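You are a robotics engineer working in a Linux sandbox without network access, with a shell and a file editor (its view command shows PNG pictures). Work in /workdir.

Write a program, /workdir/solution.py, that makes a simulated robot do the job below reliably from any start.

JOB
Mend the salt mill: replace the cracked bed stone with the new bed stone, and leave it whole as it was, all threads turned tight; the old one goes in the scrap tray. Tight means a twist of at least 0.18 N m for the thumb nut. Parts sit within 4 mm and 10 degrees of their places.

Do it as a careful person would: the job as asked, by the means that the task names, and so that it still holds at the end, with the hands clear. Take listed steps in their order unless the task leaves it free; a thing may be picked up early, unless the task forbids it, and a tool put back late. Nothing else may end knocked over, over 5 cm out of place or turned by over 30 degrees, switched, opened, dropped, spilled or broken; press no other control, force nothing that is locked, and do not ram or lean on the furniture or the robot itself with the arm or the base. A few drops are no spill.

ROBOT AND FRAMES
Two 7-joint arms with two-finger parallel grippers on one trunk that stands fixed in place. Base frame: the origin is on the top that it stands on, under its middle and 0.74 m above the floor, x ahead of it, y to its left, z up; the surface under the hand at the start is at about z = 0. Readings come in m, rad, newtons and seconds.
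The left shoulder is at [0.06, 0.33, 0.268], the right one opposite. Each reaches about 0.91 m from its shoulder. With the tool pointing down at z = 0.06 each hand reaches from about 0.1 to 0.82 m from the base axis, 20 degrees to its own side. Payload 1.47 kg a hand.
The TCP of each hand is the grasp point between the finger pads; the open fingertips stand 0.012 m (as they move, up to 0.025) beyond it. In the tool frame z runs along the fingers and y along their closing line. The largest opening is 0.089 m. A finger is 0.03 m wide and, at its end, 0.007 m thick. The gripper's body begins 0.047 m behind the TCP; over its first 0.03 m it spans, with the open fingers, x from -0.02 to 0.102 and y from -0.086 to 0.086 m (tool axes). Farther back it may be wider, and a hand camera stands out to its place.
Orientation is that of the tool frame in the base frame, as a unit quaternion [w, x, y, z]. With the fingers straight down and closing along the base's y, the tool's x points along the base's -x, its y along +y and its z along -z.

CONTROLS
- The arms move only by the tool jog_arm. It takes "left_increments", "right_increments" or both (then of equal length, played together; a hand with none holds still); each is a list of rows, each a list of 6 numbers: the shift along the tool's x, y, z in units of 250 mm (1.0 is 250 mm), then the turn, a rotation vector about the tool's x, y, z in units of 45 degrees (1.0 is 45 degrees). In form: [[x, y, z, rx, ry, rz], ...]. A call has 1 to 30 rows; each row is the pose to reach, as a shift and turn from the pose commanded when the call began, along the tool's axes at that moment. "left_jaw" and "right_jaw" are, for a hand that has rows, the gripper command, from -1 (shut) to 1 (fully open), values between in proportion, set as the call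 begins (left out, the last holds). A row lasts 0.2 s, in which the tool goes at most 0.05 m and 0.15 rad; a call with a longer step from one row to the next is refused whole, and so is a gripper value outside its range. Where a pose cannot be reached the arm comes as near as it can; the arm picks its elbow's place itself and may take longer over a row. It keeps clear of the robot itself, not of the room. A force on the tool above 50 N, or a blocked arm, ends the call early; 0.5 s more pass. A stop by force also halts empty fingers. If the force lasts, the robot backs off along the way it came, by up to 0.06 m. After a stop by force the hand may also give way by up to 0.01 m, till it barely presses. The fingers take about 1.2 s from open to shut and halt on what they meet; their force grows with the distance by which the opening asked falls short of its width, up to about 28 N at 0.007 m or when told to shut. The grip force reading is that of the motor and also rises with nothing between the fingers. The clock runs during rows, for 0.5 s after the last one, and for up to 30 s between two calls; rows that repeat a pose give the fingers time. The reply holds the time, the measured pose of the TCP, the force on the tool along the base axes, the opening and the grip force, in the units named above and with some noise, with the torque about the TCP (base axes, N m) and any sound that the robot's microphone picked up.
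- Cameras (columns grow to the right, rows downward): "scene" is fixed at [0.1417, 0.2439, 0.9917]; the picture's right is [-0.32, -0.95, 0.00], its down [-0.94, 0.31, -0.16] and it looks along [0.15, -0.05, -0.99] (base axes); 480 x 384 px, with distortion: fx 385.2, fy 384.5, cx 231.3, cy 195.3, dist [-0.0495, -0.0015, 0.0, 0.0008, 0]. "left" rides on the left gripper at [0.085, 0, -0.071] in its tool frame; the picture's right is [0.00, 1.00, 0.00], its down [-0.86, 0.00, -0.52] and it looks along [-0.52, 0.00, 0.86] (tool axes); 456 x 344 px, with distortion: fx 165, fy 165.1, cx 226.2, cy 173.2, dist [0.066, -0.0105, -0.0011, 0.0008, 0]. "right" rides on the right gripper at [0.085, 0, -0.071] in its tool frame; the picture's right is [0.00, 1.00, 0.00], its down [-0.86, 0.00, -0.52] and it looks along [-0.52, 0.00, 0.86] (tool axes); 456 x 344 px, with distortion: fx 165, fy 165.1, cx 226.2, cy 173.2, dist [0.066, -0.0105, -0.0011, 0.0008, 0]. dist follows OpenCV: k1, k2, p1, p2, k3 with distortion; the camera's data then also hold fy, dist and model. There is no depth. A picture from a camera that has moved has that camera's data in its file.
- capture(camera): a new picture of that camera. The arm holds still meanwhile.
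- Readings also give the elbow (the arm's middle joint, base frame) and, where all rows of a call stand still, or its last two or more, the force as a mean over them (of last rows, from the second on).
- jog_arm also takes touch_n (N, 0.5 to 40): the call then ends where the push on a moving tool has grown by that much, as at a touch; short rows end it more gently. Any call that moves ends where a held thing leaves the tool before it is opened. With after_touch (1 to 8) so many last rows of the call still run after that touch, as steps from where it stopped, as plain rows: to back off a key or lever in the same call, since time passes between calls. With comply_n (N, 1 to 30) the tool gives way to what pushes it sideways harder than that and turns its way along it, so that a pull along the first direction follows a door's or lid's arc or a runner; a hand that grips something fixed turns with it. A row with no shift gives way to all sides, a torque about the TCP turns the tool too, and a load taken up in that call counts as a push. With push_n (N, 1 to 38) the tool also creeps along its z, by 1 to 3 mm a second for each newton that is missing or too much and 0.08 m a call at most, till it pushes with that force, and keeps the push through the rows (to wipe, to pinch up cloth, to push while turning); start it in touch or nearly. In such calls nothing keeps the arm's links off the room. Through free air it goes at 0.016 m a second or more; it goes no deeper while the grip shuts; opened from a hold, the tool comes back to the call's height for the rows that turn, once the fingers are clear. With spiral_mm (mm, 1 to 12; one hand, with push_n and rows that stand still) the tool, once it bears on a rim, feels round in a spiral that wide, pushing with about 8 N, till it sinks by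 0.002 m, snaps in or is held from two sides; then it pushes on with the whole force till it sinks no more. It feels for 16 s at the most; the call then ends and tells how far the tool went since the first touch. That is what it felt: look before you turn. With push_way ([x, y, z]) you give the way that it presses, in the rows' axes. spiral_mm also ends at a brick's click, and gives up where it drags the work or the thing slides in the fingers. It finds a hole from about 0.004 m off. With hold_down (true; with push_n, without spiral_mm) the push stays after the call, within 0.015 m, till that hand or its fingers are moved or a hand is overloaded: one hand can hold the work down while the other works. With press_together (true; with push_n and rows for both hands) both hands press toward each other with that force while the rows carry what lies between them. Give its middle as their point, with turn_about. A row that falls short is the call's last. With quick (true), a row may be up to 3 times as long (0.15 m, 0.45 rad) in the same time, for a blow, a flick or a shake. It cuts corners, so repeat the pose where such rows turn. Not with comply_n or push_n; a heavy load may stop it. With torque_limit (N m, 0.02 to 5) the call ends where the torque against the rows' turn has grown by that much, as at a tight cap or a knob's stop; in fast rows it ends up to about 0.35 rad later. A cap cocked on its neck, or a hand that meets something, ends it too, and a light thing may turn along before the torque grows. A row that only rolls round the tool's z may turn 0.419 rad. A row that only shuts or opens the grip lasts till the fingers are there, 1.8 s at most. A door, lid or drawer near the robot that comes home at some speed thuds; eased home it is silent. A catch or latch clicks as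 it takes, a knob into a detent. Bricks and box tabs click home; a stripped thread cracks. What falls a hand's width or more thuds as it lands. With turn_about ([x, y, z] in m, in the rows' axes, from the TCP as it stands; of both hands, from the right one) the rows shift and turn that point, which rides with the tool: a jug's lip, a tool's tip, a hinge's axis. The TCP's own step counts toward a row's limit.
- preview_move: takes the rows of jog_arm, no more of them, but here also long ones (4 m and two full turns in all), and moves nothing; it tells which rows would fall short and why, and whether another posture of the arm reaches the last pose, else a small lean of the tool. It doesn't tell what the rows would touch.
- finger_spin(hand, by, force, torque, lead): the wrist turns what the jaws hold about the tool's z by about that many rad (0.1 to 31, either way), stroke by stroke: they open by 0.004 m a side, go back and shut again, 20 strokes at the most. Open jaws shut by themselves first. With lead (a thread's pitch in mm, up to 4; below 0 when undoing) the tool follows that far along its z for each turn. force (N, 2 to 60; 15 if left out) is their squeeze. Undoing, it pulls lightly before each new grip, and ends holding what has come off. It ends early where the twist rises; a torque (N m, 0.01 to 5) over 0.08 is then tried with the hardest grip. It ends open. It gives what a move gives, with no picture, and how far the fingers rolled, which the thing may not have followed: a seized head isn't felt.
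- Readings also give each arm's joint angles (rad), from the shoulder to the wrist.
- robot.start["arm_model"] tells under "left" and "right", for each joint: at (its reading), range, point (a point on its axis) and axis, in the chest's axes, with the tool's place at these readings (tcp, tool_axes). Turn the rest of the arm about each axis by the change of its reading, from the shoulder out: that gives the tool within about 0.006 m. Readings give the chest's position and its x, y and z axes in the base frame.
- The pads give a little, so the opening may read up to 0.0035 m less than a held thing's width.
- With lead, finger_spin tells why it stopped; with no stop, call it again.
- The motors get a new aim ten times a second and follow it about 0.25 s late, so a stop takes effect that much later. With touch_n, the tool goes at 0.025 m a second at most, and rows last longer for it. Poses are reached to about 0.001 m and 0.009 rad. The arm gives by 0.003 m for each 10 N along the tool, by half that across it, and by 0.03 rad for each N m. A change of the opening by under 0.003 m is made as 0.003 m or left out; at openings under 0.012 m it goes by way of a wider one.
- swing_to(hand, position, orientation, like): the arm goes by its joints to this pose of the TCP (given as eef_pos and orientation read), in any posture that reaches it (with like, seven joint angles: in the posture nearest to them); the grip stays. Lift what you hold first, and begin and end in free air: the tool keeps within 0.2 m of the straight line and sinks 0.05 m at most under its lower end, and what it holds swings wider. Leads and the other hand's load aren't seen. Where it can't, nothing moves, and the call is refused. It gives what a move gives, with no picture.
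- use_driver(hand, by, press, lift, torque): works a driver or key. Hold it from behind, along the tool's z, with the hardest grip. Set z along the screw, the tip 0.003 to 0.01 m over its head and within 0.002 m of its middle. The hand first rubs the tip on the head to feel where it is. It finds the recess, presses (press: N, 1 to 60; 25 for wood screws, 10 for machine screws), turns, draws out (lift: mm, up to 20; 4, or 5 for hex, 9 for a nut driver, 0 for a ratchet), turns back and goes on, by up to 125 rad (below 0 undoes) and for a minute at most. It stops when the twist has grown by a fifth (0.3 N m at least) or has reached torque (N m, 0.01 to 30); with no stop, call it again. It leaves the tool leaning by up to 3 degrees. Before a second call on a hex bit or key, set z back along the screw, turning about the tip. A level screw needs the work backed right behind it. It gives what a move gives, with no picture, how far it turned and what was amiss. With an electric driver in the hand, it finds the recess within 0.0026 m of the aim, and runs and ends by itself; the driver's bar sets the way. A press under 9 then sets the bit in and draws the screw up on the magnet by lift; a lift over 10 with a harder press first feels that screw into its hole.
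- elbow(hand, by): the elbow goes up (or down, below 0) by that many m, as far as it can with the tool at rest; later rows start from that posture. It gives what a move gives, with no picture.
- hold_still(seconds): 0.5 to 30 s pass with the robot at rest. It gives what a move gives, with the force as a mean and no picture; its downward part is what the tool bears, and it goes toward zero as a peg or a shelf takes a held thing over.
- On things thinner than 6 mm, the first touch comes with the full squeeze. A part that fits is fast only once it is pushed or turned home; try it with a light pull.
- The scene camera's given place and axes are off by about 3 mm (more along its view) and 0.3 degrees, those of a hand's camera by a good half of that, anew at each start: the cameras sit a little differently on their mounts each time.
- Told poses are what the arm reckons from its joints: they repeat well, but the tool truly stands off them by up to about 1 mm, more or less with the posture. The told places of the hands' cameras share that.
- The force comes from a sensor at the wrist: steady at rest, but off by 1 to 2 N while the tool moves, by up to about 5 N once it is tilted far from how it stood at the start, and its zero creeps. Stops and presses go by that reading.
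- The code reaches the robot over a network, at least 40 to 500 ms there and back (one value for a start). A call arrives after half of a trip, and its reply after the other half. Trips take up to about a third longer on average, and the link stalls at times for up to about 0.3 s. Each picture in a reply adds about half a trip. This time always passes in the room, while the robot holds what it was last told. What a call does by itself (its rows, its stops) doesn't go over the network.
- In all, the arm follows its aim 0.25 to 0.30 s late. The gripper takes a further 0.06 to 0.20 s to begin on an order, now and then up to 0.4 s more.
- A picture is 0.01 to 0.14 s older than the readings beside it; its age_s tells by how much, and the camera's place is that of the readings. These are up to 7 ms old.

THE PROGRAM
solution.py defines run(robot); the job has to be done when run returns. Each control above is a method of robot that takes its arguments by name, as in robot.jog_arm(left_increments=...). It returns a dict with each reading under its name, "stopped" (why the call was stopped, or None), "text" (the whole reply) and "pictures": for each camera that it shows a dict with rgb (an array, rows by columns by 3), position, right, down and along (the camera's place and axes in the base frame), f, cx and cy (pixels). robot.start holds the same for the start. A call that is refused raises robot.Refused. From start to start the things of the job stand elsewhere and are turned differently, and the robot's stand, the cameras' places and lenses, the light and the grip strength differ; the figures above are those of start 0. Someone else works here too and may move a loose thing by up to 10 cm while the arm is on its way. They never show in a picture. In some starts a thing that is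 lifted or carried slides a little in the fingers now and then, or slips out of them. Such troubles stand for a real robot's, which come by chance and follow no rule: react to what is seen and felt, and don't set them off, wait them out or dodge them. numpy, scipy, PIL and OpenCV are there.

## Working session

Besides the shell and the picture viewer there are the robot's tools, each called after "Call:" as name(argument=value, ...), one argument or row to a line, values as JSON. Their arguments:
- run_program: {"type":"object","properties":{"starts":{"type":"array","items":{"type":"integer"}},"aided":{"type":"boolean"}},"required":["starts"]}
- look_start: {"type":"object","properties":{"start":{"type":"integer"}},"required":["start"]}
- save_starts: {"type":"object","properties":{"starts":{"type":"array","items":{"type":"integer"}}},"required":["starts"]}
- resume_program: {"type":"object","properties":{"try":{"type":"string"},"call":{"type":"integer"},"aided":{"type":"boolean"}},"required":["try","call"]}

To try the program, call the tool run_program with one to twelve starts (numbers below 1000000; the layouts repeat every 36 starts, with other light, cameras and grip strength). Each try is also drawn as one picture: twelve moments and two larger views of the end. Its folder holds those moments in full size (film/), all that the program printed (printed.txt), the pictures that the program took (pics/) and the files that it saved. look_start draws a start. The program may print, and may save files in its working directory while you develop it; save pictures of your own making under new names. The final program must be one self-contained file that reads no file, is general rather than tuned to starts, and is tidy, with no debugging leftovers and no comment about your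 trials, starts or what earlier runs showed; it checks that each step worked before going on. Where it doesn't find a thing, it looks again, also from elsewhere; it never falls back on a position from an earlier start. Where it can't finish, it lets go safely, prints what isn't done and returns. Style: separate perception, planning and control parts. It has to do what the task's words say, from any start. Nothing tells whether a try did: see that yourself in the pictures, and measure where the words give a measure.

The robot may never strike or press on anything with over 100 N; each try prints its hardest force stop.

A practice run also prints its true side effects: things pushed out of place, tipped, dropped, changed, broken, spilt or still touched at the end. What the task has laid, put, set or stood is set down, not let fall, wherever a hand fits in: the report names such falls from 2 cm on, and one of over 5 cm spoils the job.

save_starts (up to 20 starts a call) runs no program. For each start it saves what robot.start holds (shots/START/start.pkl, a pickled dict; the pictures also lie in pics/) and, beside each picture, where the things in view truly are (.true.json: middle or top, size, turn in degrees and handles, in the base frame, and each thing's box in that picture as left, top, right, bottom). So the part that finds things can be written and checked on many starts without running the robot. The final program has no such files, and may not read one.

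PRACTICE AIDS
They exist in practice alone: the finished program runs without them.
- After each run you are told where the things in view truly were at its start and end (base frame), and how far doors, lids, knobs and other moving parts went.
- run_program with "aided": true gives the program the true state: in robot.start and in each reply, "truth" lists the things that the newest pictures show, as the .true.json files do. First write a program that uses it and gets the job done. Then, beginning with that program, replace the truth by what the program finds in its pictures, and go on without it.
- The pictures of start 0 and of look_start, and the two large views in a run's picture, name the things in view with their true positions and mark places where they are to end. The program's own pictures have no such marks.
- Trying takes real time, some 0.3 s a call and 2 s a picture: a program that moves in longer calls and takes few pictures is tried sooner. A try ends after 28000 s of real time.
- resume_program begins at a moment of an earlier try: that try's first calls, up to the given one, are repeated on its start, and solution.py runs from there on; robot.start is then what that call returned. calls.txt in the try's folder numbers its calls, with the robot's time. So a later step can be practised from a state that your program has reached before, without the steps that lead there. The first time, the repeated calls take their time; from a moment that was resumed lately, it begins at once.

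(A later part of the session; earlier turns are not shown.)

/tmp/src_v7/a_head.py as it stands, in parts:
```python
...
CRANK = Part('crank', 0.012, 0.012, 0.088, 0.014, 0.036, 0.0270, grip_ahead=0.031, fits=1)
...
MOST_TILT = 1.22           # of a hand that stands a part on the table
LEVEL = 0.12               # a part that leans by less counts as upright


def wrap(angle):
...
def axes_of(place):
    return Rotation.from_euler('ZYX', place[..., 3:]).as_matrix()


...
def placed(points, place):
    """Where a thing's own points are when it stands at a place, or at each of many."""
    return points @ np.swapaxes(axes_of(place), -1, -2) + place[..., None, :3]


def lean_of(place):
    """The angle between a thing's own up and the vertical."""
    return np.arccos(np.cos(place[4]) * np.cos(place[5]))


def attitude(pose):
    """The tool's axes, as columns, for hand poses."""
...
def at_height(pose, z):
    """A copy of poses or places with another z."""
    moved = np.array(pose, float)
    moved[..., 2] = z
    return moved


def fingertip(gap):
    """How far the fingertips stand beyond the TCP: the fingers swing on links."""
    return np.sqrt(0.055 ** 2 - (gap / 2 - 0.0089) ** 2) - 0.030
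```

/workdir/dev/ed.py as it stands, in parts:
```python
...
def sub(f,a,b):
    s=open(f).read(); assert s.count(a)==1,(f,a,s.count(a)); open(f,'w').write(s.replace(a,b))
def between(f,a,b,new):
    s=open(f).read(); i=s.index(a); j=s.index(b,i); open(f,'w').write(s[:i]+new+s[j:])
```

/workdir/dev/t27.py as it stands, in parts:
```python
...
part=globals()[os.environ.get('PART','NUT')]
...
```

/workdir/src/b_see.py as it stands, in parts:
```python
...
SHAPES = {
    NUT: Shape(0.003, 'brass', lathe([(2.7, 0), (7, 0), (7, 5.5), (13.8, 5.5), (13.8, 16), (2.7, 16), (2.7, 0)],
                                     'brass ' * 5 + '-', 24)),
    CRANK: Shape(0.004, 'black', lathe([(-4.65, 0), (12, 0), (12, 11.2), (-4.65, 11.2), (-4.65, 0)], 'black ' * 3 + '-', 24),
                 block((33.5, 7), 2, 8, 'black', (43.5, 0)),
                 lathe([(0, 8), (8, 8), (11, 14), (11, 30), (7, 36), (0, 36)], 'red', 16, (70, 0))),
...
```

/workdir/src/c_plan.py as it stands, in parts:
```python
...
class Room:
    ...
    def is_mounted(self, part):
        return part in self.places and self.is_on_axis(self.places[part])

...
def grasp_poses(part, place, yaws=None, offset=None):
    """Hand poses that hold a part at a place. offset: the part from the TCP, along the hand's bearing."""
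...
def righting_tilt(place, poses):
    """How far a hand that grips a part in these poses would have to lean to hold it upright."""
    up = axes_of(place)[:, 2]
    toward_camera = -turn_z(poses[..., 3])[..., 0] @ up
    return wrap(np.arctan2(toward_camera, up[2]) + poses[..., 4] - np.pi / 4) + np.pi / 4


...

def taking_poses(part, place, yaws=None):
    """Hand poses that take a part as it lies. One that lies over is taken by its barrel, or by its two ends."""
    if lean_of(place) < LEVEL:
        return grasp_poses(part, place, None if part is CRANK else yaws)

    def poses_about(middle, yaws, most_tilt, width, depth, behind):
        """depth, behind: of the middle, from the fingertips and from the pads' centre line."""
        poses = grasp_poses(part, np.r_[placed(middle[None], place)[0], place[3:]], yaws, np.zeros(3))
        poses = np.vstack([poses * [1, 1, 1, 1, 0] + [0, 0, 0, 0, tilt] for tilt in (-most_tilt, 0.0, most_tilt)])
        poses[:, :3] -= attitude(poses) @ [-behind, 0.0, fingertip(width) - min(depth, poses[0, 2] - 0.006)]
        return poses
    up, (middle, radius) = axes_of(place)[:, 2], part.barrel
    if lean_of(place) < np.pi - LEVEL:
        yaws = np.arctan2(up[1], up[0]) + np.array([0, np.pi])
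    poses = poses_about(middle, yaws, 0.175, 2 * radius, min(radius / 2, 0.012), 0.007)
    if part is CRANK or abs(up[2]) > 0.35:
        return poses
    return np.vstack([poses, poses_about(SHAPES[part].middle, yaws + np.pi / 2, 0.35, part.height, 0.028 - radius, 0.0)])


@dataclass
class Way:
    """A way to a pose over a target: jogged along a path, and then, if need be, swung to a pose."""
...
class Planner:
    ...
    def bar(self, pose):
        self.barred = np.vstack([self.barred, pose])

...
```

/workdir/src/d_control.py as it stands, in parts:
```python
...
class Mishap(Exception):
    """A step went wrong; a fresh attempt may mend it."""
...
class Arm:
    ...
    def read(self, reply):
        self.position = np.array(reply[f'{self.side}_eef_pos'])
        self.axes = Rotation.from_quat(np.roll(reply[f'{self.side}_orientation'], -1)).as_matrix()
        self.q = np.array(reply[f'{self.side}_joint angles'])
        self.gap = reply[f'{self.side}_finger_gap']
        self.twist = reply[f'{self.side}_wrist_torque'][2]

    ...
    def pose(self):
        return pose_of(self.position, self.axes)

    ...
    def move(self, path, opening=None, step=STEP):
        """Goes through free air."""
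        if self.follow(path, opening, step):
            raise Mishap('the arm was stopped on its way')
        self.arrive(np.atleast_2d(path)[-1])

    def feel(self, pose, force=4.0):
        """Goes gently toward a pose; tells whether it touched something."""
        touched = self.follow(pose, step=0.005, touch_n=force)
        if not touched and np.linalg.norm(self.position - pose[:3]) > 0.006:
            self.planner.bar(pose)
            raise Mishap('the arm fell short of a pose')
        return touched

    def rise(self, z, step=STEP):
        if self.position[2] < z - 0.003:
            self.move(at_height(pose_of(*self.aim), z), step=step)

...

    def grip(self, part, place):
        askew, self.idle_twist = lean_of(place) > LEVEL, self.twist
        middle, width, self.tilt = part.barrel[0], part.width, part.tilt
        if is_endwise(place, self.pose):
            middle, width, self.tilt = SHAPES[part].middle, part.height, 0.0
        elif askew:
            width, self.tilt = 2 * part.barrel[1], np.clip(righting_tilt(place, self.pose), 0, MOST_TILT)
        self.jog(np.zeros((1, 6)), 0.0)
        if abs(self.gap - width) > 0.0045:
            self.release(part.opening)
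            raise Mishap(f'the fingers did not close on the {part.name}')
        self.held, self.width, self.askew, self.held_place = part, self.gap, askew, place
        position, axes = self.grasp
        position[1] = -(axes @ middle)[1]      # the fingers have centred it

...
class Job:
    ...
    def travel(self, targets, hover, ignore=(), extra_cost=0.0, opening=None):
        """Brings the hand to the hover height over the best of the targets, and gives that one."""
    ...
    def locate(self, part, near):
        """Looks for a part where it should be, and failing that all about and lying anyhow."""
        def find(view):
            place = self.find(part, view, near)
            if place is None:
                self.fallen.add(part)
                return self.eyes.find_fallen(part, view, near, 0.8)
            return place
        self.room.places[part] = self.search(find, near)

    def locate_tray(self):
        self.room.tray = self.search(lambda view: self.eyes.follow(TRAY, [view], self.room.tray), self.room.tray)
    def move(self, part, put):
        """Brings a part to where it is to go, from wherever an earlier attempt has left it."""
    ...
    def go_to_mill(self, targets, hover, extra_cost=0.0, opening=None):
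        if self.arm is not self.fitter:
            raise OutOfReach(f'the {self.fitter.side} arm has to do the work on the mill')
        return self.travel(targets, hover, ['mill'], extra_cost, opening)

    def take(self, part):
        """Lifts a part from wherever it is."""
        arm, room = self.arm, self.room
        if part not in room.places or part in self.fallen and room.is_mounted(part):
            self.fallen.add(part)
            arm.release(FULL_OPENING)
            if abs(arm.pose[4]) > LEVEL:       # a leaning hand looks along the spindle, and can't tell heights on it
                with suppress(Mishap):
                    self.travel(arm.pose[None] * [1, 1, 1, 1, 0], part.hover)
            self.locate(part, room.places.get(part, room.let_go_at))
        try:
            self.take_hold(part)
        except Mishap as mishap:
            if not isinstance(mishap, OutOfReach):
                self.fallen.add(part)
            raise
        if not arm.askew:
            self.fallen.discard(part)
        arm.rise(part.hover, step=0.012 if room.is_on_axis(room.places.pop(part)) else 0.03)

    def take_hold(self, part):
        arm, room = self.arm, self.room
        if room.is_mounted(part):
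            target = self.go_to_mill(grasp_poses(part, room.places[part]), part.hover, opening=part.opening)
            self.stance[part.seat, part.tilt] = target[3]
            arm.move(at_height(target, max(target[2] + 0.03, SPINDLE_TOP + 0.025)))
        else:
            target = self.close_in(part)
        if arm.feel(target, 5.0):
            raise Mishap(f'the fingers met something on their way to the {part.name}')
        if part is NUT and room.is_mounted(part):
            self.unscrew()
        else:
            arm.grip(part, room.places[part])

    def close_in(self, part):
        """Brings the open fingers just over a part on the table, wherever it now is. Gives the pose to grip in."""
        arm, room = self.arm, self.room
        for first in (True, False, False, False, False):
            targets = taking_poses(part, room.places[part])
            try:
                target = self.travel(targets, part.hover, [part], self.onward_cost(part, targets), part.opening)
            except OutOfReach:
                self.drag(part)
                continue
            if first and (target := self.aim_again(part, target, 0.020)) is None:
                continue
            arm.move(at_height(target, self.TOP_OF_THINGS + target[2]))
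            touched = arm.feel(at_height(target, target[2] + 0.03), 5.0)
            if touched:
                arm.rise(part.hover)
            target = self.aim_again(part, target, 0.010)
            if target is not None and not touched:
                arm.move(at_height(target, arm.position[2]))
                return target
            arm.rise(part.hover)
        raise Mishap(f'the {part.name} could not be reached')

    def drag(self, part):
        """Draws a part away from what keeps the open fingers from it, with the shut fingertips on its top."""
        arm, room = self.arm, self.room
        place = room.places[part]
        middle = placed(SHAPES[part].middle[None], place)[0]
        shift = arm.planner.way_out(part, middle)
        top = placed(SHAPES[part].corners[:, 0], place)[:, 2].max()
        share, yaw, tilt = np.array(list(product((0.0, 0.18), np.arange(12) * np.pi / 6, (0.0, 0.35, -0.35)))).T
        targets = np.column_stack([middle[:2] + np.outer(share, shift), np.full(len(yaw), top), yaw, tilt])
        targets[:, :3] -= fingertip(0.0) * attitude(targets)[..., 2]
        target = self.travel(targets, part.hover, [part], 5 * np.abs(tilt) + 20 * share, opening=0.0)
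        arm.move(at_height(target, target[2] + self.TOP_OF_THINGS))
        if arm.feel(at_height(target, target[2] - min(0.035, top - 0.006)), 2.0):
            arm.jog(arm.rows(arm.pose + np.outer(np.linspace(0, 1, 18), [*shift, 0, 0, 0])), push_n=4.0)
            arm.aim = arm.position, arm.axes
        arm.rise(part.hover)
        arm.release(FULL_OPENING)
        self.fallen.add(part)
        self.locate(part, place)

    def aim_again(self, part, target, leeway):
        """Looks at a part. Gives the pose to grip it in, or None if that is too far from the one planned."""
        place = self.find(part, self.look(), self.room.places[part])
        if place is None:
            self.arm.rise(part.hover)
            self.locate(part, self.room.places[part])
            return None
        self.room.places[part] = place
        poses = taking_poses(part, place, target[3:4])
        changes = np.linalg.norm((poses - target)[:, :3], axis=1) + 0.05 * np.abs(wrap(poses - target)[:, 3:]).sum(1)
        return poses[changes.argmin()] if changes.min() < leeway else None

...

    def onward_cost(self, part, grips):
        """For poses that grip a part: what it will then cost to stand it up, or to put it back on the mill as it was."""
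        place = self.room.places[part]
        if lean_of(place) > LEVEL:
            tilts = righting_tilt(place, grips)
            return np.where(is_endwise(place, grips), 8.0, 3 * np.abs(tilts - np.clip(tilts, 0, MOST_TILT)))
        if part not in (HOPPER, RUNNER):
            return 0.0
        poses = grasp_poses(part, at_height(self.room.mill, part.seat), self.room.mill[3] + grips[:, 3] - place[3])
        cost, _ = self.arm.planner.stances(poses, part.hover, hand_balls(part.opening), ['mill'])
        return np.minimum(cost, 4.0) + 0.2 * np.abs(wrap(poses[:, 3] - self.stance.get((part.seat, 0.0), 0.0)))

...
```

```bash
cd /workdir && sed -n 300,600p src/b_see.py
```

```text
        for view in views:
            edges = view.edges(shape, state[:6], reach, others)
            if edges:
                pixels = np.array([view.pixels(placed(edges.marks, state[:6] + nudge[:6]), view.error + nudge[6:])
                                   for nudge in (np.zeros(12), *changes / 100)])
                slopes = 100 * np.sum((pixels[1:] - pixels[0]) * edges.normals, 2)
                rows.append(np.column_stack([*slopes, edges.offsets, edges.strengths * np.minimum(edges.lengths / 4, 1)]))
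        slopes, offsets, trust = np.split(np.vstack(rows), [-2, -1], 1)
        step = np.zeros((len(changes), 1))
        for scale in np.array([0.8, 0.5, 0.35, 0.25, 0.25]) * reach:
            weighted = slopes * trust / (1 + ((offsets - slopes @ step) / scale) ** 2) ** 2
            step = np.linalg.solve(weighted.T @ slopes + np.eye(len(changes)), weighted.T @ offsets - amounts[:, None])
        amounts += step[:, 0]
        views[0].error += step[:, 0] @ changes[:, 6:]
    return place + amounts @ changes[:, :6]


def evidence(shape, place, views, others):
    """From 0 to 1, how well the views bear a place out: the shape must show, lie on edges, and stand out in its colour."""
    shown, found, length, inside, outside = 0.0, 0.0, 10.0, [], []
    for view in views:
        edges = view.edges(shape, place, 4, others)
        specks, facets = shape.specks[shape.main_colour]
        specks, halo = placed(specks[shape.facing(place, view.eye, facets)], place), placed(shape.halo[0], place)
        if edges is None or not len(specks):
            continue
        found += (edges.strengths * np.exp(-0.5 * (edges.offsets / 2) ** 2)) @ edges.lengths
        length += edges.lengths.sum()
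        shown += np.mean(view.shows(specks, others))
        specks = specks[view.shows(specks, [(shape, place), *others])]
        halo = halo[view.shows(halo, others) & ~shape.hides(place, view.eye, 2 * halo - view.eye)]
        inside += list(view.sample(view.likeness(shape.main_colour), view.pixels(specks)))
        outside += list(view.sample(view.likeness(shape.main_colour), view.pixels(halo)))
    contrast = sum(inside) / (len(inside) + 1) - sum(outside) / (len(outside) + 1)
    return found / length * min(1.0, shown / 0.7) * min(1.0, contrast / 0.65)


def guesses(shape, places, views, others, count=4):
    """Yields the few places, each near one of those given, where the views most resemble a shape."""
    masks = [view.mask(others) for view in views]

    def scores(places):
        return np.concatenate([sum(view.resemblance(shape, some, mask) for view, mask in zip(views, masks))
                               for some in np.array_split(places, len(places) // 2000 + 1)])

    def middles(places):
        return placed(shape.middle[None], places)[:, 0]
    chance, merit = np.random.default_rng(0), scores(places) if len(places) else np.zeros(1)
    for _ in range(count):
        if merit.max() <= 0:
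            return
        best = places[merit.argmax(), None]
        merit[np.linalg.norm(middles(places) - middles(best), axis=1) < shape.berth] = 0
        for shift, turn, quarters in ((1.0, 0.2, 4), (0.6, 0.1, 1), (0.3, 0.05, 1)):
            trials = np.tile(best, (300, 1))
            trials[1:, 3] += chance.normal(0, turn, 299) + chance.integers(quarters, size=299) * np.pi / 2
            trials[:, :3] += middles(best) - middles(trials)
            trials[1:, :2] += chance.normal(0, shift * shape.spacing, (299, 2))
            best = trials[scores(trials).argmax(), None]
        yield best[0]


def spread(shape, middle, radius, views, turns):
    """Places on the table round a middle, in each of the turns, where some view shows the shape's colour."""
    step = 1.6 * shape.spacing
    offsets = np.moveaxis(np.mgrid[-radius:radius:step, -radius:radius:step, 0:1], 0, -1)[:, :, 0]
    points = offsets + [*middle[:2], shape.specks[shape.main_colour][0][:, 2].mean()]
    colour = np.max([view.sample(view.likeness(shape.main_colour), view.pixels(points)) for view in views], 0)
    points = points[(cv2.blur(colour, (7, 7)) > 0.12) & (np.linalg.norm(offsets, axis=2) < radius)]
    return np.vstack([np.c_[points[:, :2], np.zeros((len(points), 4))] + resting(shape, turn) for turn in turns])


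def resting(shape, turn):
    """The place of a shape that lies on the table so turned, with its middle over the origin."""
    place = np.r_[0.0, 0.0, 0.0, turn]
    place[:3] -= *placed(shape.middle[None], place)[0, :2], placed(shape.corners[:, 0], place)[:, 2].min()
    return place


def yaws(count, symmetry=1, roll=0.0):
    return [(yaw, 0.0, roll) for yaw in np.arange(count) * 2 * np.pi / count / symmetry]


class Eyes:
    """Finds the things of the room in views."""
    LIKELY, SURE = 0.5, 0.62       # evidence
    ON_GROUND = np.diag([0.008, 0.008, 0, 0.1, 0, 0])
    ON_SPINDLE = np.diag([0.0005, 0.0005, 0.004, 0.1, 0, 0])
    ANYHOW = np.diag([0.005, 0.005, 0.005, 0.15, 0.15, 0.15])
    MOUNT_SLACK = np.diag([0.002] * 3 + [0.004] * 3)
    WORK_AREA = np.array([0.2, 0.0]), 0.75
    GAUGE = Shape(0.004, 'blue', *BASE.bodies, *SHAPES[NUT].raised(NUT.seat))      # what has no play on the mill
    TURNS = {LEAFLET: yaws(30), MILL: yaws(20), TRAY: yaws(3, 4), SHAPES[CRANK]: yaws(18)}
    ROLLS = {NUT: (0, 39, 90, 180), CRANK: (0, 90, -90), HOPPER: (0, 90, 122, 180)}      # degrees that a part can rest at

    def __init__(self, room):
        self.room = room
        self.errors = {camera: np.zeros(6) for camera in ('scene', 'left', 'right')}

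    def things(self, views, *but):
        """The shapes and places of what may hide a thing that is sought. Loose parts may have moved, and are left out."""
        room = self.room
        known = [(LEAFLET, room.leaflet), (BASE, room.mill), (TRAY, room.tray), *views[-1].held]
        mounted = [(SHAPES[part], place) for part, place in room.places.items() if room.is_mounted(part)]
        but += (BASE, *dict(mounted)) if MILL in but else ()
        return [(shape, place) for shape, place in known + mounted if place is not None and shape not in but]

    def best(self, shape, places, slack, views, least=LIKELY):
        """Fits a shape from each of the places, then from round the best. Gives the fit that is borne out best, or None."""
        others, nudges = self.things(views, shape), slack[slack.any(1)] / 2
        for _ in range(2):
            fits = [fit(shape, place, slack, views, others) for place in places]
            merits = [evidence(shape, place, views, others) for place in fits]
            if max(merits, default=0) < least / 2:
                return None
            best = fits[np.argmax(merits)]
            places = [best, *(best + nudges), *(best - nudges)]
        return best if max(merits) > least else None

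    def guess(self, shape, turns, views, area):
        places = spread(shape, *area, views, turns)
        if shape in SHAPES.values():
            places[:, 2] += self.room.ground(placed(shape.middle[None], places)[:, 0])
        return guesses(shape, places, views, [thing for thing in self.things(views, shape) if thing[0] not in (BASE, TRAY)], 6)

    def seek(self, shape, views, area=WORK_AREA, least=SURE):
        """An upright thing anywhere in an area. It is guessed at in all views together, and in each alone."""
        groups = dict.fromkeys([tuple(views), *zip(views)])
        places = chain(*(self.guess(shape, self.TURNS.get(shape, yaws(1)), group, area) for group in groups))
        return self.best(shape, places, self.ON_GROUND, views, least)

    def follow(self, shape, views, expected):
        """An upright thing where it is expected, or else as far from there as someone may have moved it."""
        place = self.best(shape, [expected], self.ON_GROUND, views, self.SURE)
        return self.seek(shape, views, (expected, 0.16), self.LIKELY) if place is None else place

    # ---- the room ---------------------------------------------------------------------------

    def put_mill(self, place):
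        self.room.mill = place
        self.room.places.update({part: at_height(place, part.seat) for part in (NUT, CRANK, HOPPER, RUNNER, OLD_STONE)})

    def find_mill(self, views):
        """The whole mill. Only its plate and its crank tell which way it faces, so turns all round are tried."""
        known = self.room.mill is not None
        place = self.follow(MILL, views, self.room.mill) if known else self.seek(MILL, views, least=self.LIKELY)
        places = [] if place is None else [spun(place, k * np.pi / 8) for k in range(16)]
        return self.best(MILL, places, self.ON_GROUND, views, self.LIKELY if known else self.SURE)

    def survey(self, views):
        """Looks for all things that are not known yet; tells whether all now are."""
        room = self.room
        if room.leaflet is None:
            room.leaflet = self.seek(LEAFLET, views)
        if room.mill is None and (mill := self.find_mill(views)) is not None:
            self.put_mill(mill)
        if room.tray is None:
            room.tray = self.seek(TRAY, views)
        if NEW_STONE not in room.places and (stone := self.seek(SHAPES[NEW_STONE], views)) is not None:
            room.places[NEW_STONE] = stone
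        return all(place is not None for place in (room.leaflet, room.mill, room.tray, room.places.get(NEW_STONE)))

    def calibrate(self, views):
        """Measures the whole mill, and the mount of a hand's camera, in its close views from all sides."""
        views[0].error[:] = 0
        mill, others = self.find_mill(views), self.things(views, MILL)
        if mill is None:
            return False
        above = [(SHAPES[part], at_height(mill, part.seat)) for part in (CRANK, HOPPER)]
        self.put_mill(fit(self.GAUGE, mill, self.ON_GROUND, views, above + others, (6, 4, 3, 2, 2), self.MOUNT_SLACK))
        return evidence(*above[0], views, self.things(views, SHAPES[CRANK])) > self.LIKELY / 2

    def bareness(self, views, middle, radius):
        """A grid of points on the table, and how far each looks like bare table: NaN where no view shows it."""
        points = np.moveaxis(np.mgrid[-radius:radius:CELL, -radius:radius:CELL, 0:1], 0, -1)[:, :, 0] + [*middle[:2], 0]
        loose = [(SHAPES[part], place) for part, place in self.room.places.items() if not self.room.is_mounted(part)]
        shown = [view.shows(points.reshape(-1, 3), self.things([view]) + loose).reshape(points.shape[:2]) for view in views]
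        table = [view.sample(cv2.blur(view.likeness('table'), (3, 3)), view.pixels(points)) for view in views]
        return points, np.sum(np.multiply(shown, table), 0) / np.where(np.any(shown, 0), np.sum(shown, 0), np.nan)

    def map_table(self, views):
        """Notes for a grid about the mill how far each point lies from all that is neither bare table nor a known thing."""
        points, bareness = self.bareness(views, self.room.mill, 0.7)
        known = distance_to(self.room.solids(), np.insert(points, 3, 0.0, axis=2)).min(2) < 0.025
        bare = cv2.medianBlur(np.uint8(known | (bareness > 0.25)), 5)
        points[..., 2] = CELL * cv2.distanceTransform(np.pad(bare, 1), cv2.DIST_L2, 5)[1:-1, 1:-1]
        self.room.table = points

    def table_share(self, part, place, view):
        """How much of the ground round a part shows as table, and not as floor or as what stands there."""
        points, bareness = self.bareness([view], place, part.footprint + 0.035)
        bareness = bareness.ravel()[~SHAPES[part].hides(place, view.eye, points.reshape(-1, 3))]
        return (np.sum(bareness > 0.25) + 10) / (np.sum(np.isfinite(bareness)) + 10)

    def is_bare(self, view, middle, radius):
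        points, bareness = self.bareness([view], middle, radius + 0.012)
        covered = cv2.medianBlur(np.uint8(bareness < 0.12), 5)
        return not np.any(covered[np.linalg.norm(points[..., :2] - middle[:2], axis=2) < radius])

    # ---- parts ------------------------------------------------------------------------------

    def find(self, part, view, expected):
        """An upright part, on the spindle or on the ground."""
        if self.room.is_on_axis(expected):
            return self.best(SHAPES[part], [np.r_[self.room.mill[:2], expected[2:4], 0, 0]], self.ON_SPINDLE, [view])
        place = self.follow(SHAPES[part], [view], np.r_[expected[:2], self.room.ground(expected[:3]), expected[3], 0, 0])
        return None if place is None else self.turned(part, place, view, expected[3])

    def find_fallen(self, part, view, near, radius=0.16):
        """A part that may lie anyhow: back on the spindle, on any of its sides, or leaning on something."""
        shape, mill, views = SHAPES[part], self.room.mill, [view]
        turns = near[3] + np.arange(36 if part is CRANK else 1) * np.pi / 18
        hung = [np.r_[mill[:2], z, yaw, 0, 0] for z in np.arange(part.seat, SPINDLE_TOP - 0.008, 0.008) for yaw in turns]
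        rests = [self.best(shape, hung, self.ON_SPINDLE, views, 0.3), *self.rests(part, view, near, radius)]
        others = self.things(views, shape)
        found = [(evidence(shape, place, views, others), place) for place in rests
                 if place is not None and self.table_share(part, place, view) > 0.6]
        for _, rest in found[:]:
            place = self.best(shape, [rest], self.ANYHOW, views)
            if place is not None and axes_of(place)[:, 2] @ axes_of(rest)[:, 2] < np.cos(LEVEL):
                found.append((evidence(shape, place, views, others) - 0.08, place))
        merit, place = max(found, key=itemgetter(0), default=(0, None))
        return self.turned(part, self.way_up(part, place, view, near), view, near[3]) if merit > self.LIKELY else None

    def rests(self, part, view, near, radius):
        """Yields how a part may rest on the ground: where it was last seen, and at the few likeliest points round there."""
        shape = SHAPES[part]
        turns = [turn for roll in self.ROLLS.get(part, (0, 90, 180))
                 for turn in yaws(24 if part is CRANK or roll % 180 else 1, roll=np.radians(roll))]
        if not self.room.is_on_axis(near) and placed(shape.corners[:, 0], near)[:, 2].min() < 0.01:
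            yield self.best(shape, [near], self.ON_GROUND, [view], 0.3)
        middles = []
        for guess in self.guess(shape, turns[::3] + turns[-1:], [view], (near, radius)):
            middle = placed(shape.middle[None], guess)[0]
            if len(middles) < 3 and all(np.linalg.norm(middle - other) > part.footprint for other in middles):
                middles.append(middle)
                place = self.best(shape, self.lying(shape, turns, view, middle), self.ON_GROUND, [view], 0.3)
                yield place
                if place is not None and part in (NUT, HOPPER) and abs(axes_of(place)[2, 2]) < LEVEL:
                    yield self.best(shape, [end_for_end(place, 2 * part.barrel[0][2])], self.ON_GROUND, [view], 0.3)

    def lying(self, shape, turns, view, middle):
        """Yields, for each of the turns, about where a shape would lie near a middle."""
        others = self.things([view], shape)
        mask = view.mask([thing for thing in others if thing[0] not in (BASE, TRAY)])
        offsets = np.mgrid[-3:4, -3:4, :1, :1, :1, :1].reshape(6, -1).T * shape.spacing * 0.7
        for turn in turns:
            places = resting(shape, turn) + np.r_[middle[:2], self.room.ground(middle), 0, 0, 0] + offsets
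            yield fit(shape, places[view.resemblance(shape, places, mask).argmax()], self.ON_GROUND, [view], others, (9, 7))

    def way_up(self, part, place, view, expected):
        """The stones and the nut have much the same outline either way up: the face that shows decides, if one does."""
        up, sight = axes_of(place)[:, 2], view.eye - place[:3]
        if part in (CRANK, HOPPER) or part is NUT and abs(up[2]) < 0.9:
            return place
        shape, flipped = SHAPES[part], end_for_end(place, part.height)
        places = place, fit(shape, flipped, 0.005 * np.eye(6)[:2], [view], self.things([view], shape), (8, 5, 3, 2))
        if part is OLD_STONE or abs(up @ sight) < 0.4 * np.linalg.norm(sight) or self.room.is_on_axis(place):
            return max(places, key=lambda place: axes_of(place)[:, 2] @ (axes_of(expected)[:, 2] + [0, 0, 2]))
        return max(places, key=lambda place: self.face_merit(part, place, view) + 2.5 * np.cos(lean_of(place)))

    def face_merit(self, part, place, view):
        """How far the face that shows looks as it would at a place: the new stone's furrows, or the edges round a hole."""
        shape, others = SHAPES[part], self.things([view], SHAPES[part])
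        if part is NEW_STONE:
            ring = placed(turn_z(np.arange(128) * np.pi / 64) @ [0.02, 0.0, part.height], place)
            ripple = abs(np.fft.rfft(view.sample(view.tones, view.pixels(ring))[:, 2])[FURROWS]) / 64
            return 400 * (ripple - 0.03) * (axes_of(place)[:, 2] @ (view.eye - place[:3]) > 0)
        place = fit(shape, self.turned(part, place, view, place[3]), 0.004 * np.eye(6)[:3], [view], others)
        edges = view.edges(shape, place, 3, others)
        if edges is None:
            return 0.0
        inner = np.linalg.norm(edges.marks[:, :2], axis=1) < 0.7 * part.radius
        return (edges.strengths * np.exp(-0.5 * edges.offsets ** 2) - 0.2) @ (edges.lengths * inner)

    def turned(self, part, place, view, yaw):
        """A round part that stands upright is taken to have kept its yaw, as far as the runner's square hole allows."""
        if part is not CRANK and lean_of(place) < LEVEL:
            place = spun(place, yaw - place[3])
        if part is not RUNNER:
            return place
        turns, others = np.arange(12) * np.pi / 24, self.things([view], SHAPES[part])
        merits = [evidence(SHAPES[part], spun(place, turn), [view], others) for turn in turns]
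        return spun(place, np.angle(merits @ np.exp(4j * turns)) / 4)

    def find_held(self, part, view, expected, yaw):
        """A part in the fingers. They centre it between them; otherwise it may have slid and tipped."""
        shape, (ahead, across, _) = SHAPES[part], turn_z(yaw).T
        pitch = np.cos(yaw - expected[3]), -np.sin(yaw - expected[3])
        slack = block_diag([0.003 * ahead, 0.0006 * across, [0, 0, 0.003]], [[0.02 * bool(part.fits)]], [0.1 * np.array(pitch)])
        others = self.things([view], shape)
        tips = np.array([0.0, 1.7, -1.7])
        fits = [fit(shape, expected + tip * slack[-1], slack, [view], others, (10, 7, 4, 3)) for tip in tips]
        place = fits[np.argmax([evidence(shape, place, [view], others) for place in fits] - 0.03 * np.abs(tips))]
        if lean_of(place) < LEVEL:
            place = fit(shape, np.r_[place[:4], 0, 0], slack[:-1] / 2, [view], others, (3, 2, 2))
        return self.turned(part, place, view, place[3]) if evidence(shape, place, [view], others) > 0.4 else None
```

```bash
cd /workdir && cat dev/build.py dev/tail.py dev/h_tight.py dev/t27.py dev/log.sh dev/ed.py dev/pl.py
```

```text
"""build.py [stub] [final] [last=N] [resume=run:step] [hook=file]"""
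import sys,os,glob
a=dict((x.split('=')+[1])[:2] for x in sys.argv[1:]); R=lambda f: open('/workdir/'+f).read()
s=R('src/a_head.py')+(R('src/b_see.py') if os.path.exists('/workdir/src/b_see.py') else '')+R('src/c_plan.py')+R('src/d_control.py')
if 'final' not in a:
    res=None
    if 'resume' in a:
        r,k=a['resume'].split(':'); res=(glob.glob(f'/workdir/runs/{r}*')[0],int(k))
        line=[l for l in open(res[0]+'/log.txt') if l.startswith(f'== step {k} ')][0]; t=float(line.split(' at ')[1].split()[0])
        print(res[0],line.strip(),[l.strip() for l in open(res[0]+'/calls.txt') if abs(float(l.split()[1])-t)<0.11])
    s+=f"\nCALL_LIMIT={a.get('calls',650)}; TIME_LIMIT={a.get('secs',2400)}; LAST_STEP={a.get('last',99)}; RESUME={res!r}\n"
    if 'stub' in a: s+=R('dev/stub.py')+'\nEyes=StubEyes\n'
    s+=R('dev/tail.py')
    if 'hook' in a: s+=R(a['hook'])
open('/workdir/solution.py','w').write(s); compile(s,'solution.py','exec')
# ---- dev: watchdog, log, snapshots
import pickle, time, os, io
np.set_printoptions(precision=4, suppress=True, linewidth=200)
_print = print
LOG = open('log.txt', 'w') if not globals().get('FAKE') else None
def log(*a):
    if LOG: _print(*a, file=LOG, flush=True)
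    else: _print(*a)
def print(*a):
    if LOG: log(*a)
    _print(f"[{DEV['step'][:14]} {DEV['time']:.0f}]", *a)
DEV = dict(truth=None, n=0, step='', job=None, pics=0, time=0.0)
class Watchdog(BaseException): pass
class Proxy:
    def __init__(s, robot):
        s.r = robot; s.start = robot.start; s.Refused = robot.Refused; DEV['truth'] = robot.start.get('truth')
    def __getattr__(s, name):
        f = getattr(s.r, name)
        def call(**kw):
            DEV['n'] += 1
            if DEV['n'] > CALL_LIMIT or time.time() - DEV['t0'] > TIME_LIMIT: raise Watchdog()
            try: r = f(**kw)
            except s.r.Refused as e:
                log('  REFUSED', name, e); raise
            h = kw.get('hand') or kw.get('camera') or ('left' if 'left_increments' in kw else 'right')
            if h == 'scene': h = 'left'
            opts = {k: (np.round(v, 2).tolist() if not isinstance(v, str) else v) for k, v in kw.items() if 'increments' not in k and k not in ('hand', 'camera', 'position', 'orientation', 'like', 'push_way')}
            rows = len(kw.get(h + '_increments', []))
            extra = [l for l in r['text'].split('\n') if l and not l.startswith(('right_', 'chest', 'left_', 'left joints', 'right joints', 'time', 'picture'))]
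            if name == 'preview_move':
                if 'fall short' in r['text']: log('  preview:', r['text'][:300])
                return r
            if name != 'capture':
                DEV['time'] = r['time']
                R = Rotation.from_quat(np.roll(r[h + '_orientation'], -1)).as_matrix()
                log(f"  {r['time']:6.1f} {name[:7]} {h[0]} n={rows} {opts or ''} p={r[h + '_eef_pos']} yaw={np.degrees(np.arctan2(-R[0, 1], R[1, 1])):.0f} F={r[h + '_force']} Tz={r[h + '_wrist_torque'][2]} g={r[h + '_finger_gap']} q={np.round(r[h + '_joint angles'], 1).tolist()}", *[l.split('; the commanded')[0].replace('stopped in ', '')[:200] for l in extra])
            if name == 'capture':
                DEV['truth'] = r.get('truth'); job = DEV['job']; a = job.arm
                pic = dict(r['pictures'][kw['camera']]); pic['rgb'] = cv2.imencode('.png', pic['rgb'])[1]
                rec = dict(pic=pic, camera=kw['camera'], truth=r.get('truth'), step=DEV['step'], time=DEV['time'], pose=a.pose, gap=a.gap, held=a.held and a.held.name,
                           held_place=a.held_place if a.held else None, balls=np.vstack([a.balls(), job.other.balls()]), places={p.name: v.copy() for p, v in job.room.places.items()},
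                           error=job.eyes.errors[kw['camera']].copy(), mill=job.room.mill, tray=job.room.tray, leaflet=job.room.leaflet, caller=[f.name for f in __import__('traceback').extract_stack()[-6:-1]])
                DEV['pics'] += 1
                pickle.dump(rec, open(f"view{DEV['pics']:03d}.pkl", 'wb'))
                log('        view', DEV['pics'])
            return r
        return call
PARTS_BY_NAME = {k: v for k, v in list(globals().items()) if isinstance(v, Part)}
class Saver(pickle.Pickler):
    def persistent_id(s, o):
        if isinstance(o, Proxy): return ('robot', '')
        if isinstance(o, View): return ('global', 'CALL_LIMIT')
        if isinstance(o, Part): return ('global', [k for k, v in PARTS_BY_NAME.items() if v is o][0])
        if isinstance(o, type) and globals().get(o.__name__) is o and o.__module__ == Job.__module__: return ('global', o.__name__)
class Loader(pickle.Unpickler):
    def persistent_load(s, i): return s.robot if i[0] == 'robot' else globals()[i[1]]
def logged(cls, name):
    f = getattr(cls, name)
    def g(self, *a, **k):
        t0 = time.process_time(); r = f(self, *a, **k)
        log(f'      {name}', *[x.name for x in a if isinstance(x, Part)], '->', r if r is None or isinstance(r, (bool, np.bool_)) else np.r_[np.round(r[:3] * 1000, 1), np.round(np.degrees(r[3:]), 1)].tolist(), f'ev {DEV.get("ev", 0):.2f} {time.process_time() - t0:.1f}s'); DEV['ev'] = 0
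        return r
    setattr(cls, name, g)
_evidence = evidence
def evidence(*a):
    e = _evidence(*a); DEV['ev'] = max(DEV.get('ev', 0), e); return e
for _n in ('seek', 'find', 'find_held', 'calibrate', 'is_bare', 'find_fallen'):
    if hasattr(Eyes, _n): logged(Eyes, _n)
def run(robot):
    DEV['t0'] = time.time()
    robot = Proxy(robot); first = 0
    if RESUME:
        l = Loader(open(RESUME[0] + f'/snap{RESUME[1]:02d}.pkl', 'rb')); l.robot = robot; job = l.load(); first = RESUME[1]
        if not hasattr(job, 'fallen'): job.fallen = set()
    else:
        job = Job(robot)
        st = dict(robot.start); pickle.dump(st, open('start.pkl', 'wb'))
    DEV['job'] = job
    if 'HOOK' in globals(): HOOK(job)
    steps = job.steps()
    try:
        for k, (name, step) in enumerate(steps):
            if k < first: continue
            if k >= LAST_STEP: return
            log(f'== step {k} {name} at {DEV["time"]} s, real {time.time() - DEV["t0"]:.0f} s, cpu {time.process_time():.0f} s, calls {DEV["n"]}'); DEV['step'] = name
            Saver(open(f'snap{k:02d}.pkl', 'wb')).dump(job)
            if not job.attempt(step):
                job.give_up(); print('Not done:', name); return
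        print(f'DONE at {DEV["time"]} s, real {time.time() - DEV["t0"]:.0f} s, cpu {time.process_time():.0f} s, calls {DEV["n"]}')
    except Watchdog:
        print('WATCHDOG')
    except Exception:
        print(__import__('traceback').format_exc()[-900:])

def put_tight(job, part, kind):
    """lets the held part go just over a spot that touches a solid"""
    arm, room = job.arm, job.room; rng = DROPS['rng']
    if not arm.held: job.take(part)
    if arm.askew: return
    room_all = room.solids() + [solid((*f, 0, 0), 0.32, radius=0.063) for f in room.feet]
    S = dict(leaflet=[solid(room.leaflet, 0.1, LEAFLET_DEEP / 2, (LEAFLET_DEEP / 2, LEAFLET_HALF))], mill=[solid(room.mill, 0.03, half=PLATE_HALF)],
             tray=[solid(room.tray, 0.03, half=(TRAY_HALF, TRAY_HALF))], body=[solid(np.zeros(4), 0.07, radius=0.05)] + room_all[-2:])[kind]
    P = room.mill[:2] + rng.uniform(-0.3, 0.3, (20000, 2)); balls = np.c_[P, np.full(len(P), 0.002), np.full(len(P), part.radius)]
    g = distance_to(S, balls).min(1); ok = (g > 0.001) & (g < 0.006) & (distance_to(room_all, balls).min(1) > -0.004)
    ok &= np.linalg.norm(P - arm.chain.foot, axis=1) > 0.25
    if kind == 'leaflet': ok &= (P - room.leaflet[:2]) @ turn_z(room.leaflet[3])[:2, 0] < 0
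    for spot in P[ok][:6]:
        for up in (0.012, 0.03):
            T = grasp_poses(part, np.r_[spot, up, 0, 0, 0], offset=arm.hold[:3])
            if np.isfinite(arm.planner.stances(T, part.hover, hand_balls(part.width + 0.008))[0]).any():
                try:
                    hand = arm.hand; arm.hand = lambda gap=None: hand_balls(part.width + 0.008)
                    t = job.travel(T, part.hover)
                except OutOfReach: continue
                finally: del arm.hand
                arm.move(t); arm.release(part.width + 0.008); arm.rise(part.hover); print('PUT', part.name, kind, (spot * 1000).round(0), up); return
    print('no spot', kind)
DROPS = dict(rng=None)
_steps = Job.steps
def steps(self):
    s = _steps(self)[:2]
    for part, kinds in TIGHT_PLAN:
        for kind in kinds:
            s += [(f'put {part.name} {kind}', partial(put_tight, self, part, kind)), (f'get {part.name} {kind}', partial(self.move, part, self.lay_aside))]
    return s
Job.steps = steps
def HOOK(job):
    DROPS['rng'] = np.random.default_rng(int(abs(job.arm.position[0]) * 1e6 + time.time()) % 100000)
TIGHT_PLAN = [(NUT, ('leaflet', 'mill', 'tray', 'body'))]
"""where can a fallen nut be taken or dragged?"""
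exec(open('/workdir/dev/pl.py').read())
from PIL import Image
part=globals()[os.environ.get('PART','NUT')]
for run in sys.argv[1:]:
    name=sorted(glob.glob(f'/workdir/runs/{run}/view*.pkl'))[-2].split('runs/')[1][:-4]
    v,room,pl=planner_of(name); st=pickle.load(open(f'/workdir/runs/{run}/start.pkl','rb'))
    room.resting_arm=np.array([[5,5,5,0.1]]); room.places.pop(part,None)
    pls=[pl,Planner(Chain(st['arm_model']['right' if v['camera']=='left' else 'left'],np.array(st['chest position'])),room)]
    G=np.mgrid[-0.3:0.301:0.0125,-0.3:0.301:0.0125]; im=np.full(G.shape[1:]+(3,),255,np.uint8); count={}
    S=room.solids()+[solid((*f,0,0),0.32,radius=0.063) for f in room.feet]
    for i,j in np.ndindex(G.shape[1:]):
        p=np.r_[room.mill[:2]+G[:,i,j],0,0,0,0]; gap=distance_to(S,np.array([[*p[:2],0.002,part.radius]])).min()
        if gap<-0.004: im[i,j]=90; continue
        if gap>0.045 or (i+j)%2: continue
        room.places[part]=p; kind='none'
        T=taking_poses(part,p)[::2]; sh=pl.way_out(part,p[:3]); Dg=np.array([[*p[:2]+k*sh,part.height,*turn] for k in (0,0.18) for turn in product(np.arange(12)*np.pi/6,(0,0.35,-0.35))]); Dg[:,:3]-=fingertip(0.0)*attitude(Dg)[...,2]
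        for k,P,op,label in ((0,T,part.opening,'take'),(0,Dg,0.0,'drag'),(1,T,part.opening,'take2'),(1,Dg,0.0,'drag2')):
            if np.isfinite(pls[k].stances(P,part.hover,hand_balls(op),[part])[0]).any(): kind=label; break
        room.places.pop(part); count[kind]=count.get(kind,0)+1
        im[i,j]=dict(take=(0,200,0),drag=(230,200,0),take2=(0,120,255),drag2=(200,0,255),none=(255,0,0))[kind]
    print(run,count,flush=True); Image.fromarray(np.kron(im[::-1,::-1],np.ones((8,8,1),np.uint8))).save(f'/tmp/cov_{run}.png')
# log.sh run [from-step] [to-step]: compact log
awk -v a="${2:-0}" -v b="${3:-99}" '/^== step/{k=$3} k>=a && k<=b' runs/$1*/log.txt | sed -E "s/; the commanded[^s]*.*//; s/ q=\[[^]]*\]//; s/'(left|right)_jaw'/jaw/; s/jog_arm //; s/'name': //; s/'size': \[[^]]*\], //; s/, 'foot_top_z.*//; s/stopped in //; s/stops so far: [0-9]*, the hardest at [0-9]* N//; s/the force on the tool changed by as much as was asked/TOUCH/" | cut -c1-230
B='/workdir/src/b_see.py'; A='/workdir/src/a_head.py'; D='/workdir/src/d_control.py'; C='/workdir/src/c_plan.py'
def sub(f,a,b):
    s=open(f).read(); assert s.count(a)==1,(f,a,s.count(a)); open(f,'w').write(s.replace(a,b))
def between(f,a,b,new):
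    s=open(f).read(); i=s.index(a); j=s.index(b,i); open(f,'w').write(s[:i]+new+s[j:])
exec(open('/workdir/dev/vw.py').read().split("if __name__")[0])
def planner_of(name):
    v=load(name); st=pickle.load(open('/workdir/runs/'+name.split('/')[0]+'/start.pkl','rb')); room=room_of(v)
    ch={s:Chain(st['arm_model'][s],np.array(st['chest position'])) for s in('left','right')}
    room.feet=[c.foot for c in ch.values()]; room.resting_arm=v['balls'][len(v['balls'])//2:]
    return v,room,Planner(ch[v['camera']],room)
def why(pl,targets,hand,ignore):
    Q=pl.chain.postures(targets)
    for k in range(len(targets)):
        print(targets[k].round(3))
        for q in Q[:,k]:
            if np.isnan(q).any(): print('   no ik'); continue
            b=pl.chain.balls(q[None],hand)[0]; S=pl.room.solids(ignore); d=distance_to(S,b); i,j=np.unravel_index(d.argmin(),d.shape)
            print('  ',q.round(2),'margin %.2f'%np.minimum(q-pl.chain.low,pl.chain.high-q).min(),'gap %.3f'%pl.room.clearance(b,ignore),'ball',i,'solid',j,np.round(S[j],2),'%.3f'%d.min())
```

```bash
cd /workdir && export OMP_NUM_THREADS=1 OPENBLAS_NUM_THREADS=1 && python3 dev/build.py && time timeout 500 python3 dev/t27.py 056_start418 056_start1000 056_start433 && python3 - <<'E'
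from PIL import Image
ims=[Image.open(f'/tmp/cov_{r}.png') for r in ('056_start418','056_start1000','056_start433')]
W=sum(i.width for i in ims); m=Image.new('RGB',(W,ims[0].height))
x=0
for i in ims: m.paste(i,(x,0)); x+=i.width
m.save('/workdir/dev/v.png')
E
```

```text
056_start418 {'drag': 192, 'take': 101, 'none': 9}
056_start1000 {'drag': 218, 'drag2': 4, 'take': 179, 'none': 5}
056_start433 {'drag': 167, 'none': 14, 'take': 124, 'drag2': 2}
real	1m4.356s
user	1m0.467s
sys	0m2.049s
```

View /workdir/dev/v.png

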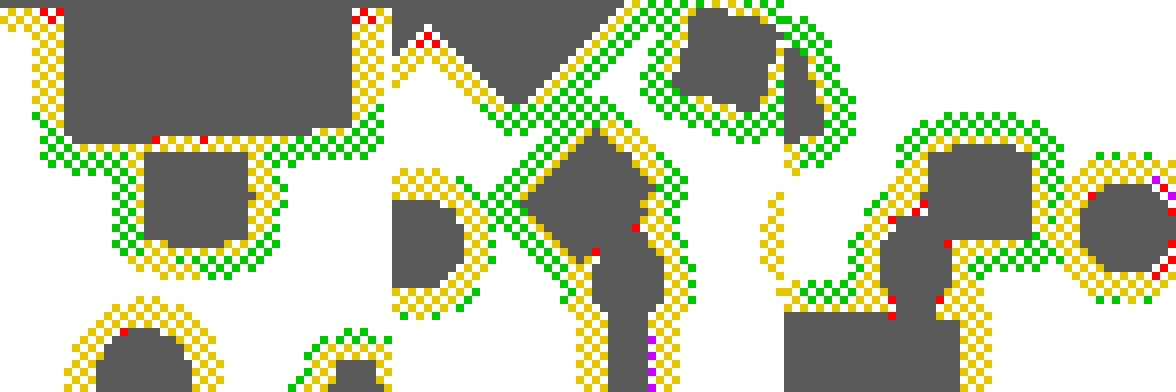

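```bash
cd /workdir && cp -r src /tmp/src_v8 && python3 - <<'E'
exec(open('dev/ed.py').read())
between(C,'def taking_poses(','@dataclass\nclass Way','''def taking_poses(part, place, rough, yaws=None):
    """Hand poses that take a part as it lies. One that lies over is taken by its barrel, or by its two ends.

    Rough grips, with a leaning hand or near the pads' edges, need less room.
    """
    if lean_of(place) < LEVEL and not rough:
        return grasp_poses(part, place, None if part is CRANK else yaws)

    def poses_about(middle, yaws, width, depth, tilt, behind):
        """depth, behind: of the middle, from the fingertips and from the pads' centre line."""
        middle = placed(middle[None], place)[0]
        reach = fingertip(width) - min(depth, middle[2] - 0.006)
        grips = ROUGH_GRIPS if rough else [(-tilt, behind), (0.0, behind), (tilt, behind)]
        return [[*middle - attitude([0, 0, 0, yaw, tilt]) @ [-behind, 0, reach], yaw, tilt] for tilt, behind in grips for yaw in yaws]
    up, (middle, radius) = axes_of(place)[:, 2], part.barrel
    if abs(up[2]) < np.cos(np.pi / 4 if rough else LEVEL):
        yaws = np.arctan2(up[1], up[0]) + np.array([0, np.pi])
    elif yaws is None:
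        yaws = np.arange(24) * np.pi / 12
    poses = poses_about(middle, yaws, 2 * radius, min(radius / 2, 0.012), 0.175, 0.007)
    if part is not CRANK and abs(up[2]) < 0.35:
        poses += poses_about(SHAPES[part].middle, yaws + np.pi / 2, part.height, 0.028 - radius, 0.35, 0.0)
    return np.array(poses)


''')
sub(A,"LEVEL = 0.12               # a part that leans by less counts as upright\n","""LEVEL = 0.12               # a part that leans by less counts as upright
ROUGH_GRIPS = (0.0, 0.0), (0.0, 0.01), (0.0, -0.01), (0.35, 0.0), (-0.35, 0.0)      # a hand's tilt, and its offset
""")
sub(D,"""    def grip(self, part, place):
        askew, self.idle_twist = lean_of(place) > LEVEL, self.twist
""","""    def grip(self, part, place, rough=False):
        askew, self.idle_twist = rough or lean_of(place) > LEVEL, self.twist
""")
sub(D,"np.clip(righting_tilt(place, self.pose), 0, MOST_TILT)","np.clip(righting_tilt(place, self.pose), min(self.pose[4], 0), MOST_TILT)")
sub(D,"""        arm, room = self.arm, self.room
        if room.is_mounted(part):
            target = self.go_to_mill(""","""        arm, room, rough = self.arm, self.room, False
        if room.is_mounted(part):
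            target = self.go_to_mill(""")
sub(D,"target = self.close_in(part)","target, rough = self.close_in(part)")
sub(D,"arm.grip(part, room.places[part])","arm.grip(part, room.places[part], rough)")
between(D,"    def close_in(","    def drag(",'''    def go_over(self, part):
        """Brings the open hand high over a part on the table. Gives the pose to grip in, and whether that is a rough grip."""
        for rough in (False, True):
            targets = taking_poses(part, self.room.places[part], rough)
            with suppress(OutOfReach):
                return self.travel(targets, part.hover, [part], self.onward_cost(part, targets, rough), part.opening), rough
        return None, False

    def close_in(self, part):
        """Brings the open fingers just over a part on the table, wherever it now is. Gives the same as go_over."""
        arm = self.arm
        for first in (True, False, False, False, False):
            target, rough = self.go_over(part)
            if target is None:
                self.drag(part)
                continue
            if first and (target := self.aim_again(part, target, rough, 0.020)) is None:
                continue
            arm.move(at_height(target, self.TOP_OF_THINGS + target[2]))
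            touched = arm.feel(at_height(target, target[2] + 0.03), 5.0)
            if touched:
                arm.rise(part.hover)
            target = self.aim_again(part, target, rough, 0.010)
            if target is not None and not touched:
                arm.move(at_height(target, arm.position[2]))
                return target, rough
            arm.rise(part.hover)
        raise Mishap(f'the {part.name} could not be reached')

''')
sub(D,"def aim_again(self, part, target, leeway):","def aim_again(self, part, target, rough, leeway):")
sub(D,"""        if place is None:
            self.arm.rise(part.hover)
            self.locate(part, self.room.places[part])
            return None
        self.room.places[part] = place
        poses = taking_poses(part, place, target[3:4])""","""        if place is None:
            self.arm.planner.bar(target)       # it may show better from another side
            self.arm.rise(part.hover)
            self.locate(part, self.room.places[part])
            return None
        self.room.places[part] = place
        poses = taking_poses(part, place, rough, target[3:4])""")
sub(D,"""    def onward_cost(self, part, grips):""","""    def onward_cost(self, part, grips, rough):""")
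sub(D,"""        if lean_of(place) > LEVEL:
            tilts = righting_tilt(place, grips)""","""        if rough or lean_of(place) > LEVEL:
            tilts = righting_tilt(place, grips)""")
sub(D,"""        share, yaw, tilt = np.array(list(product((0.0, 0.18), np.arange(12)""","""        share, yaw, tilt = np.array(list(product((0.0, 0.1), np.arange(12)""")
sub(D,"5 * np.abs(tilt) + 20 * share","5 * np.abs(tilt) + 30 * share")
s=open('dev/t27.py').read()
s=s.replace("T=taking_poses(part,p)[::2];","T=taking_poses(part,p,False)[::2]; Ro=taking_poses(part,p,True)[::2];").replace("for k in (0,0.18)","for k in (0,0.1)").replace("(0,Dg,0.0,'drag'),","(0,Ro,part.opening,'rough'),(0,Dg,0.0,'drag'),").replace("(1,Dg,0.0,'drag2')","(1,Ro,part.opening,'take2'),(1,Dg,0.0,'drag2')").replace("dict(take=","dict(rough=(0,110,60),take=")
open('dev/t27.py','w').write(s)
E
export OMP_NUM_THREADS=1 OPENBLAS_NUM_THREADS=1 && python3 dev/build.py && time timeout 500 python3 dev/t27.py 056_start418 056_start1000 056_start433 && python3 - <<'E'
from PIL import Image
ims=[Image.open(f'/tmp/cov_{r}.png') for r in ('056_start418','056_start1000','056_start433')]
W=sum(i.width for i in ims); m=Image.new('RGB',(W,ims[0].height))
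x=0
for i in ims: m.paste(i,(x,0)); x+=i.width
m.save('/workdir/dev/v.png')
E
```

```text
056_start418 {'drag': 46, 'rough': 134, 'take': 101, 'none': 17, 'take2': 4}
056_start1000 {'rough': 159, 'none': 18, 'drag': 50, 'take': 179}
056_start433 {'rough': 121, 'drag': 42, 'none': 18, 'take': 124, 'drag2': 2}
real	1m14.700s
user	1m11.140s
sys	0m2.269s
```

```bash
cd /workdir && python3 - <<'E'
s=open('dev/h_tight.py').read()
s=s.replace("arm.move(t); arm.release","arm.move(at_height(t, t[2] + 0.06)); arm.feel(t, 3.0); arm.release")
open('dev/h_tight.py','w').write(s)
E
python3 dev/build.py hook=dev/h_tight.py
```

```text
(no output)
```

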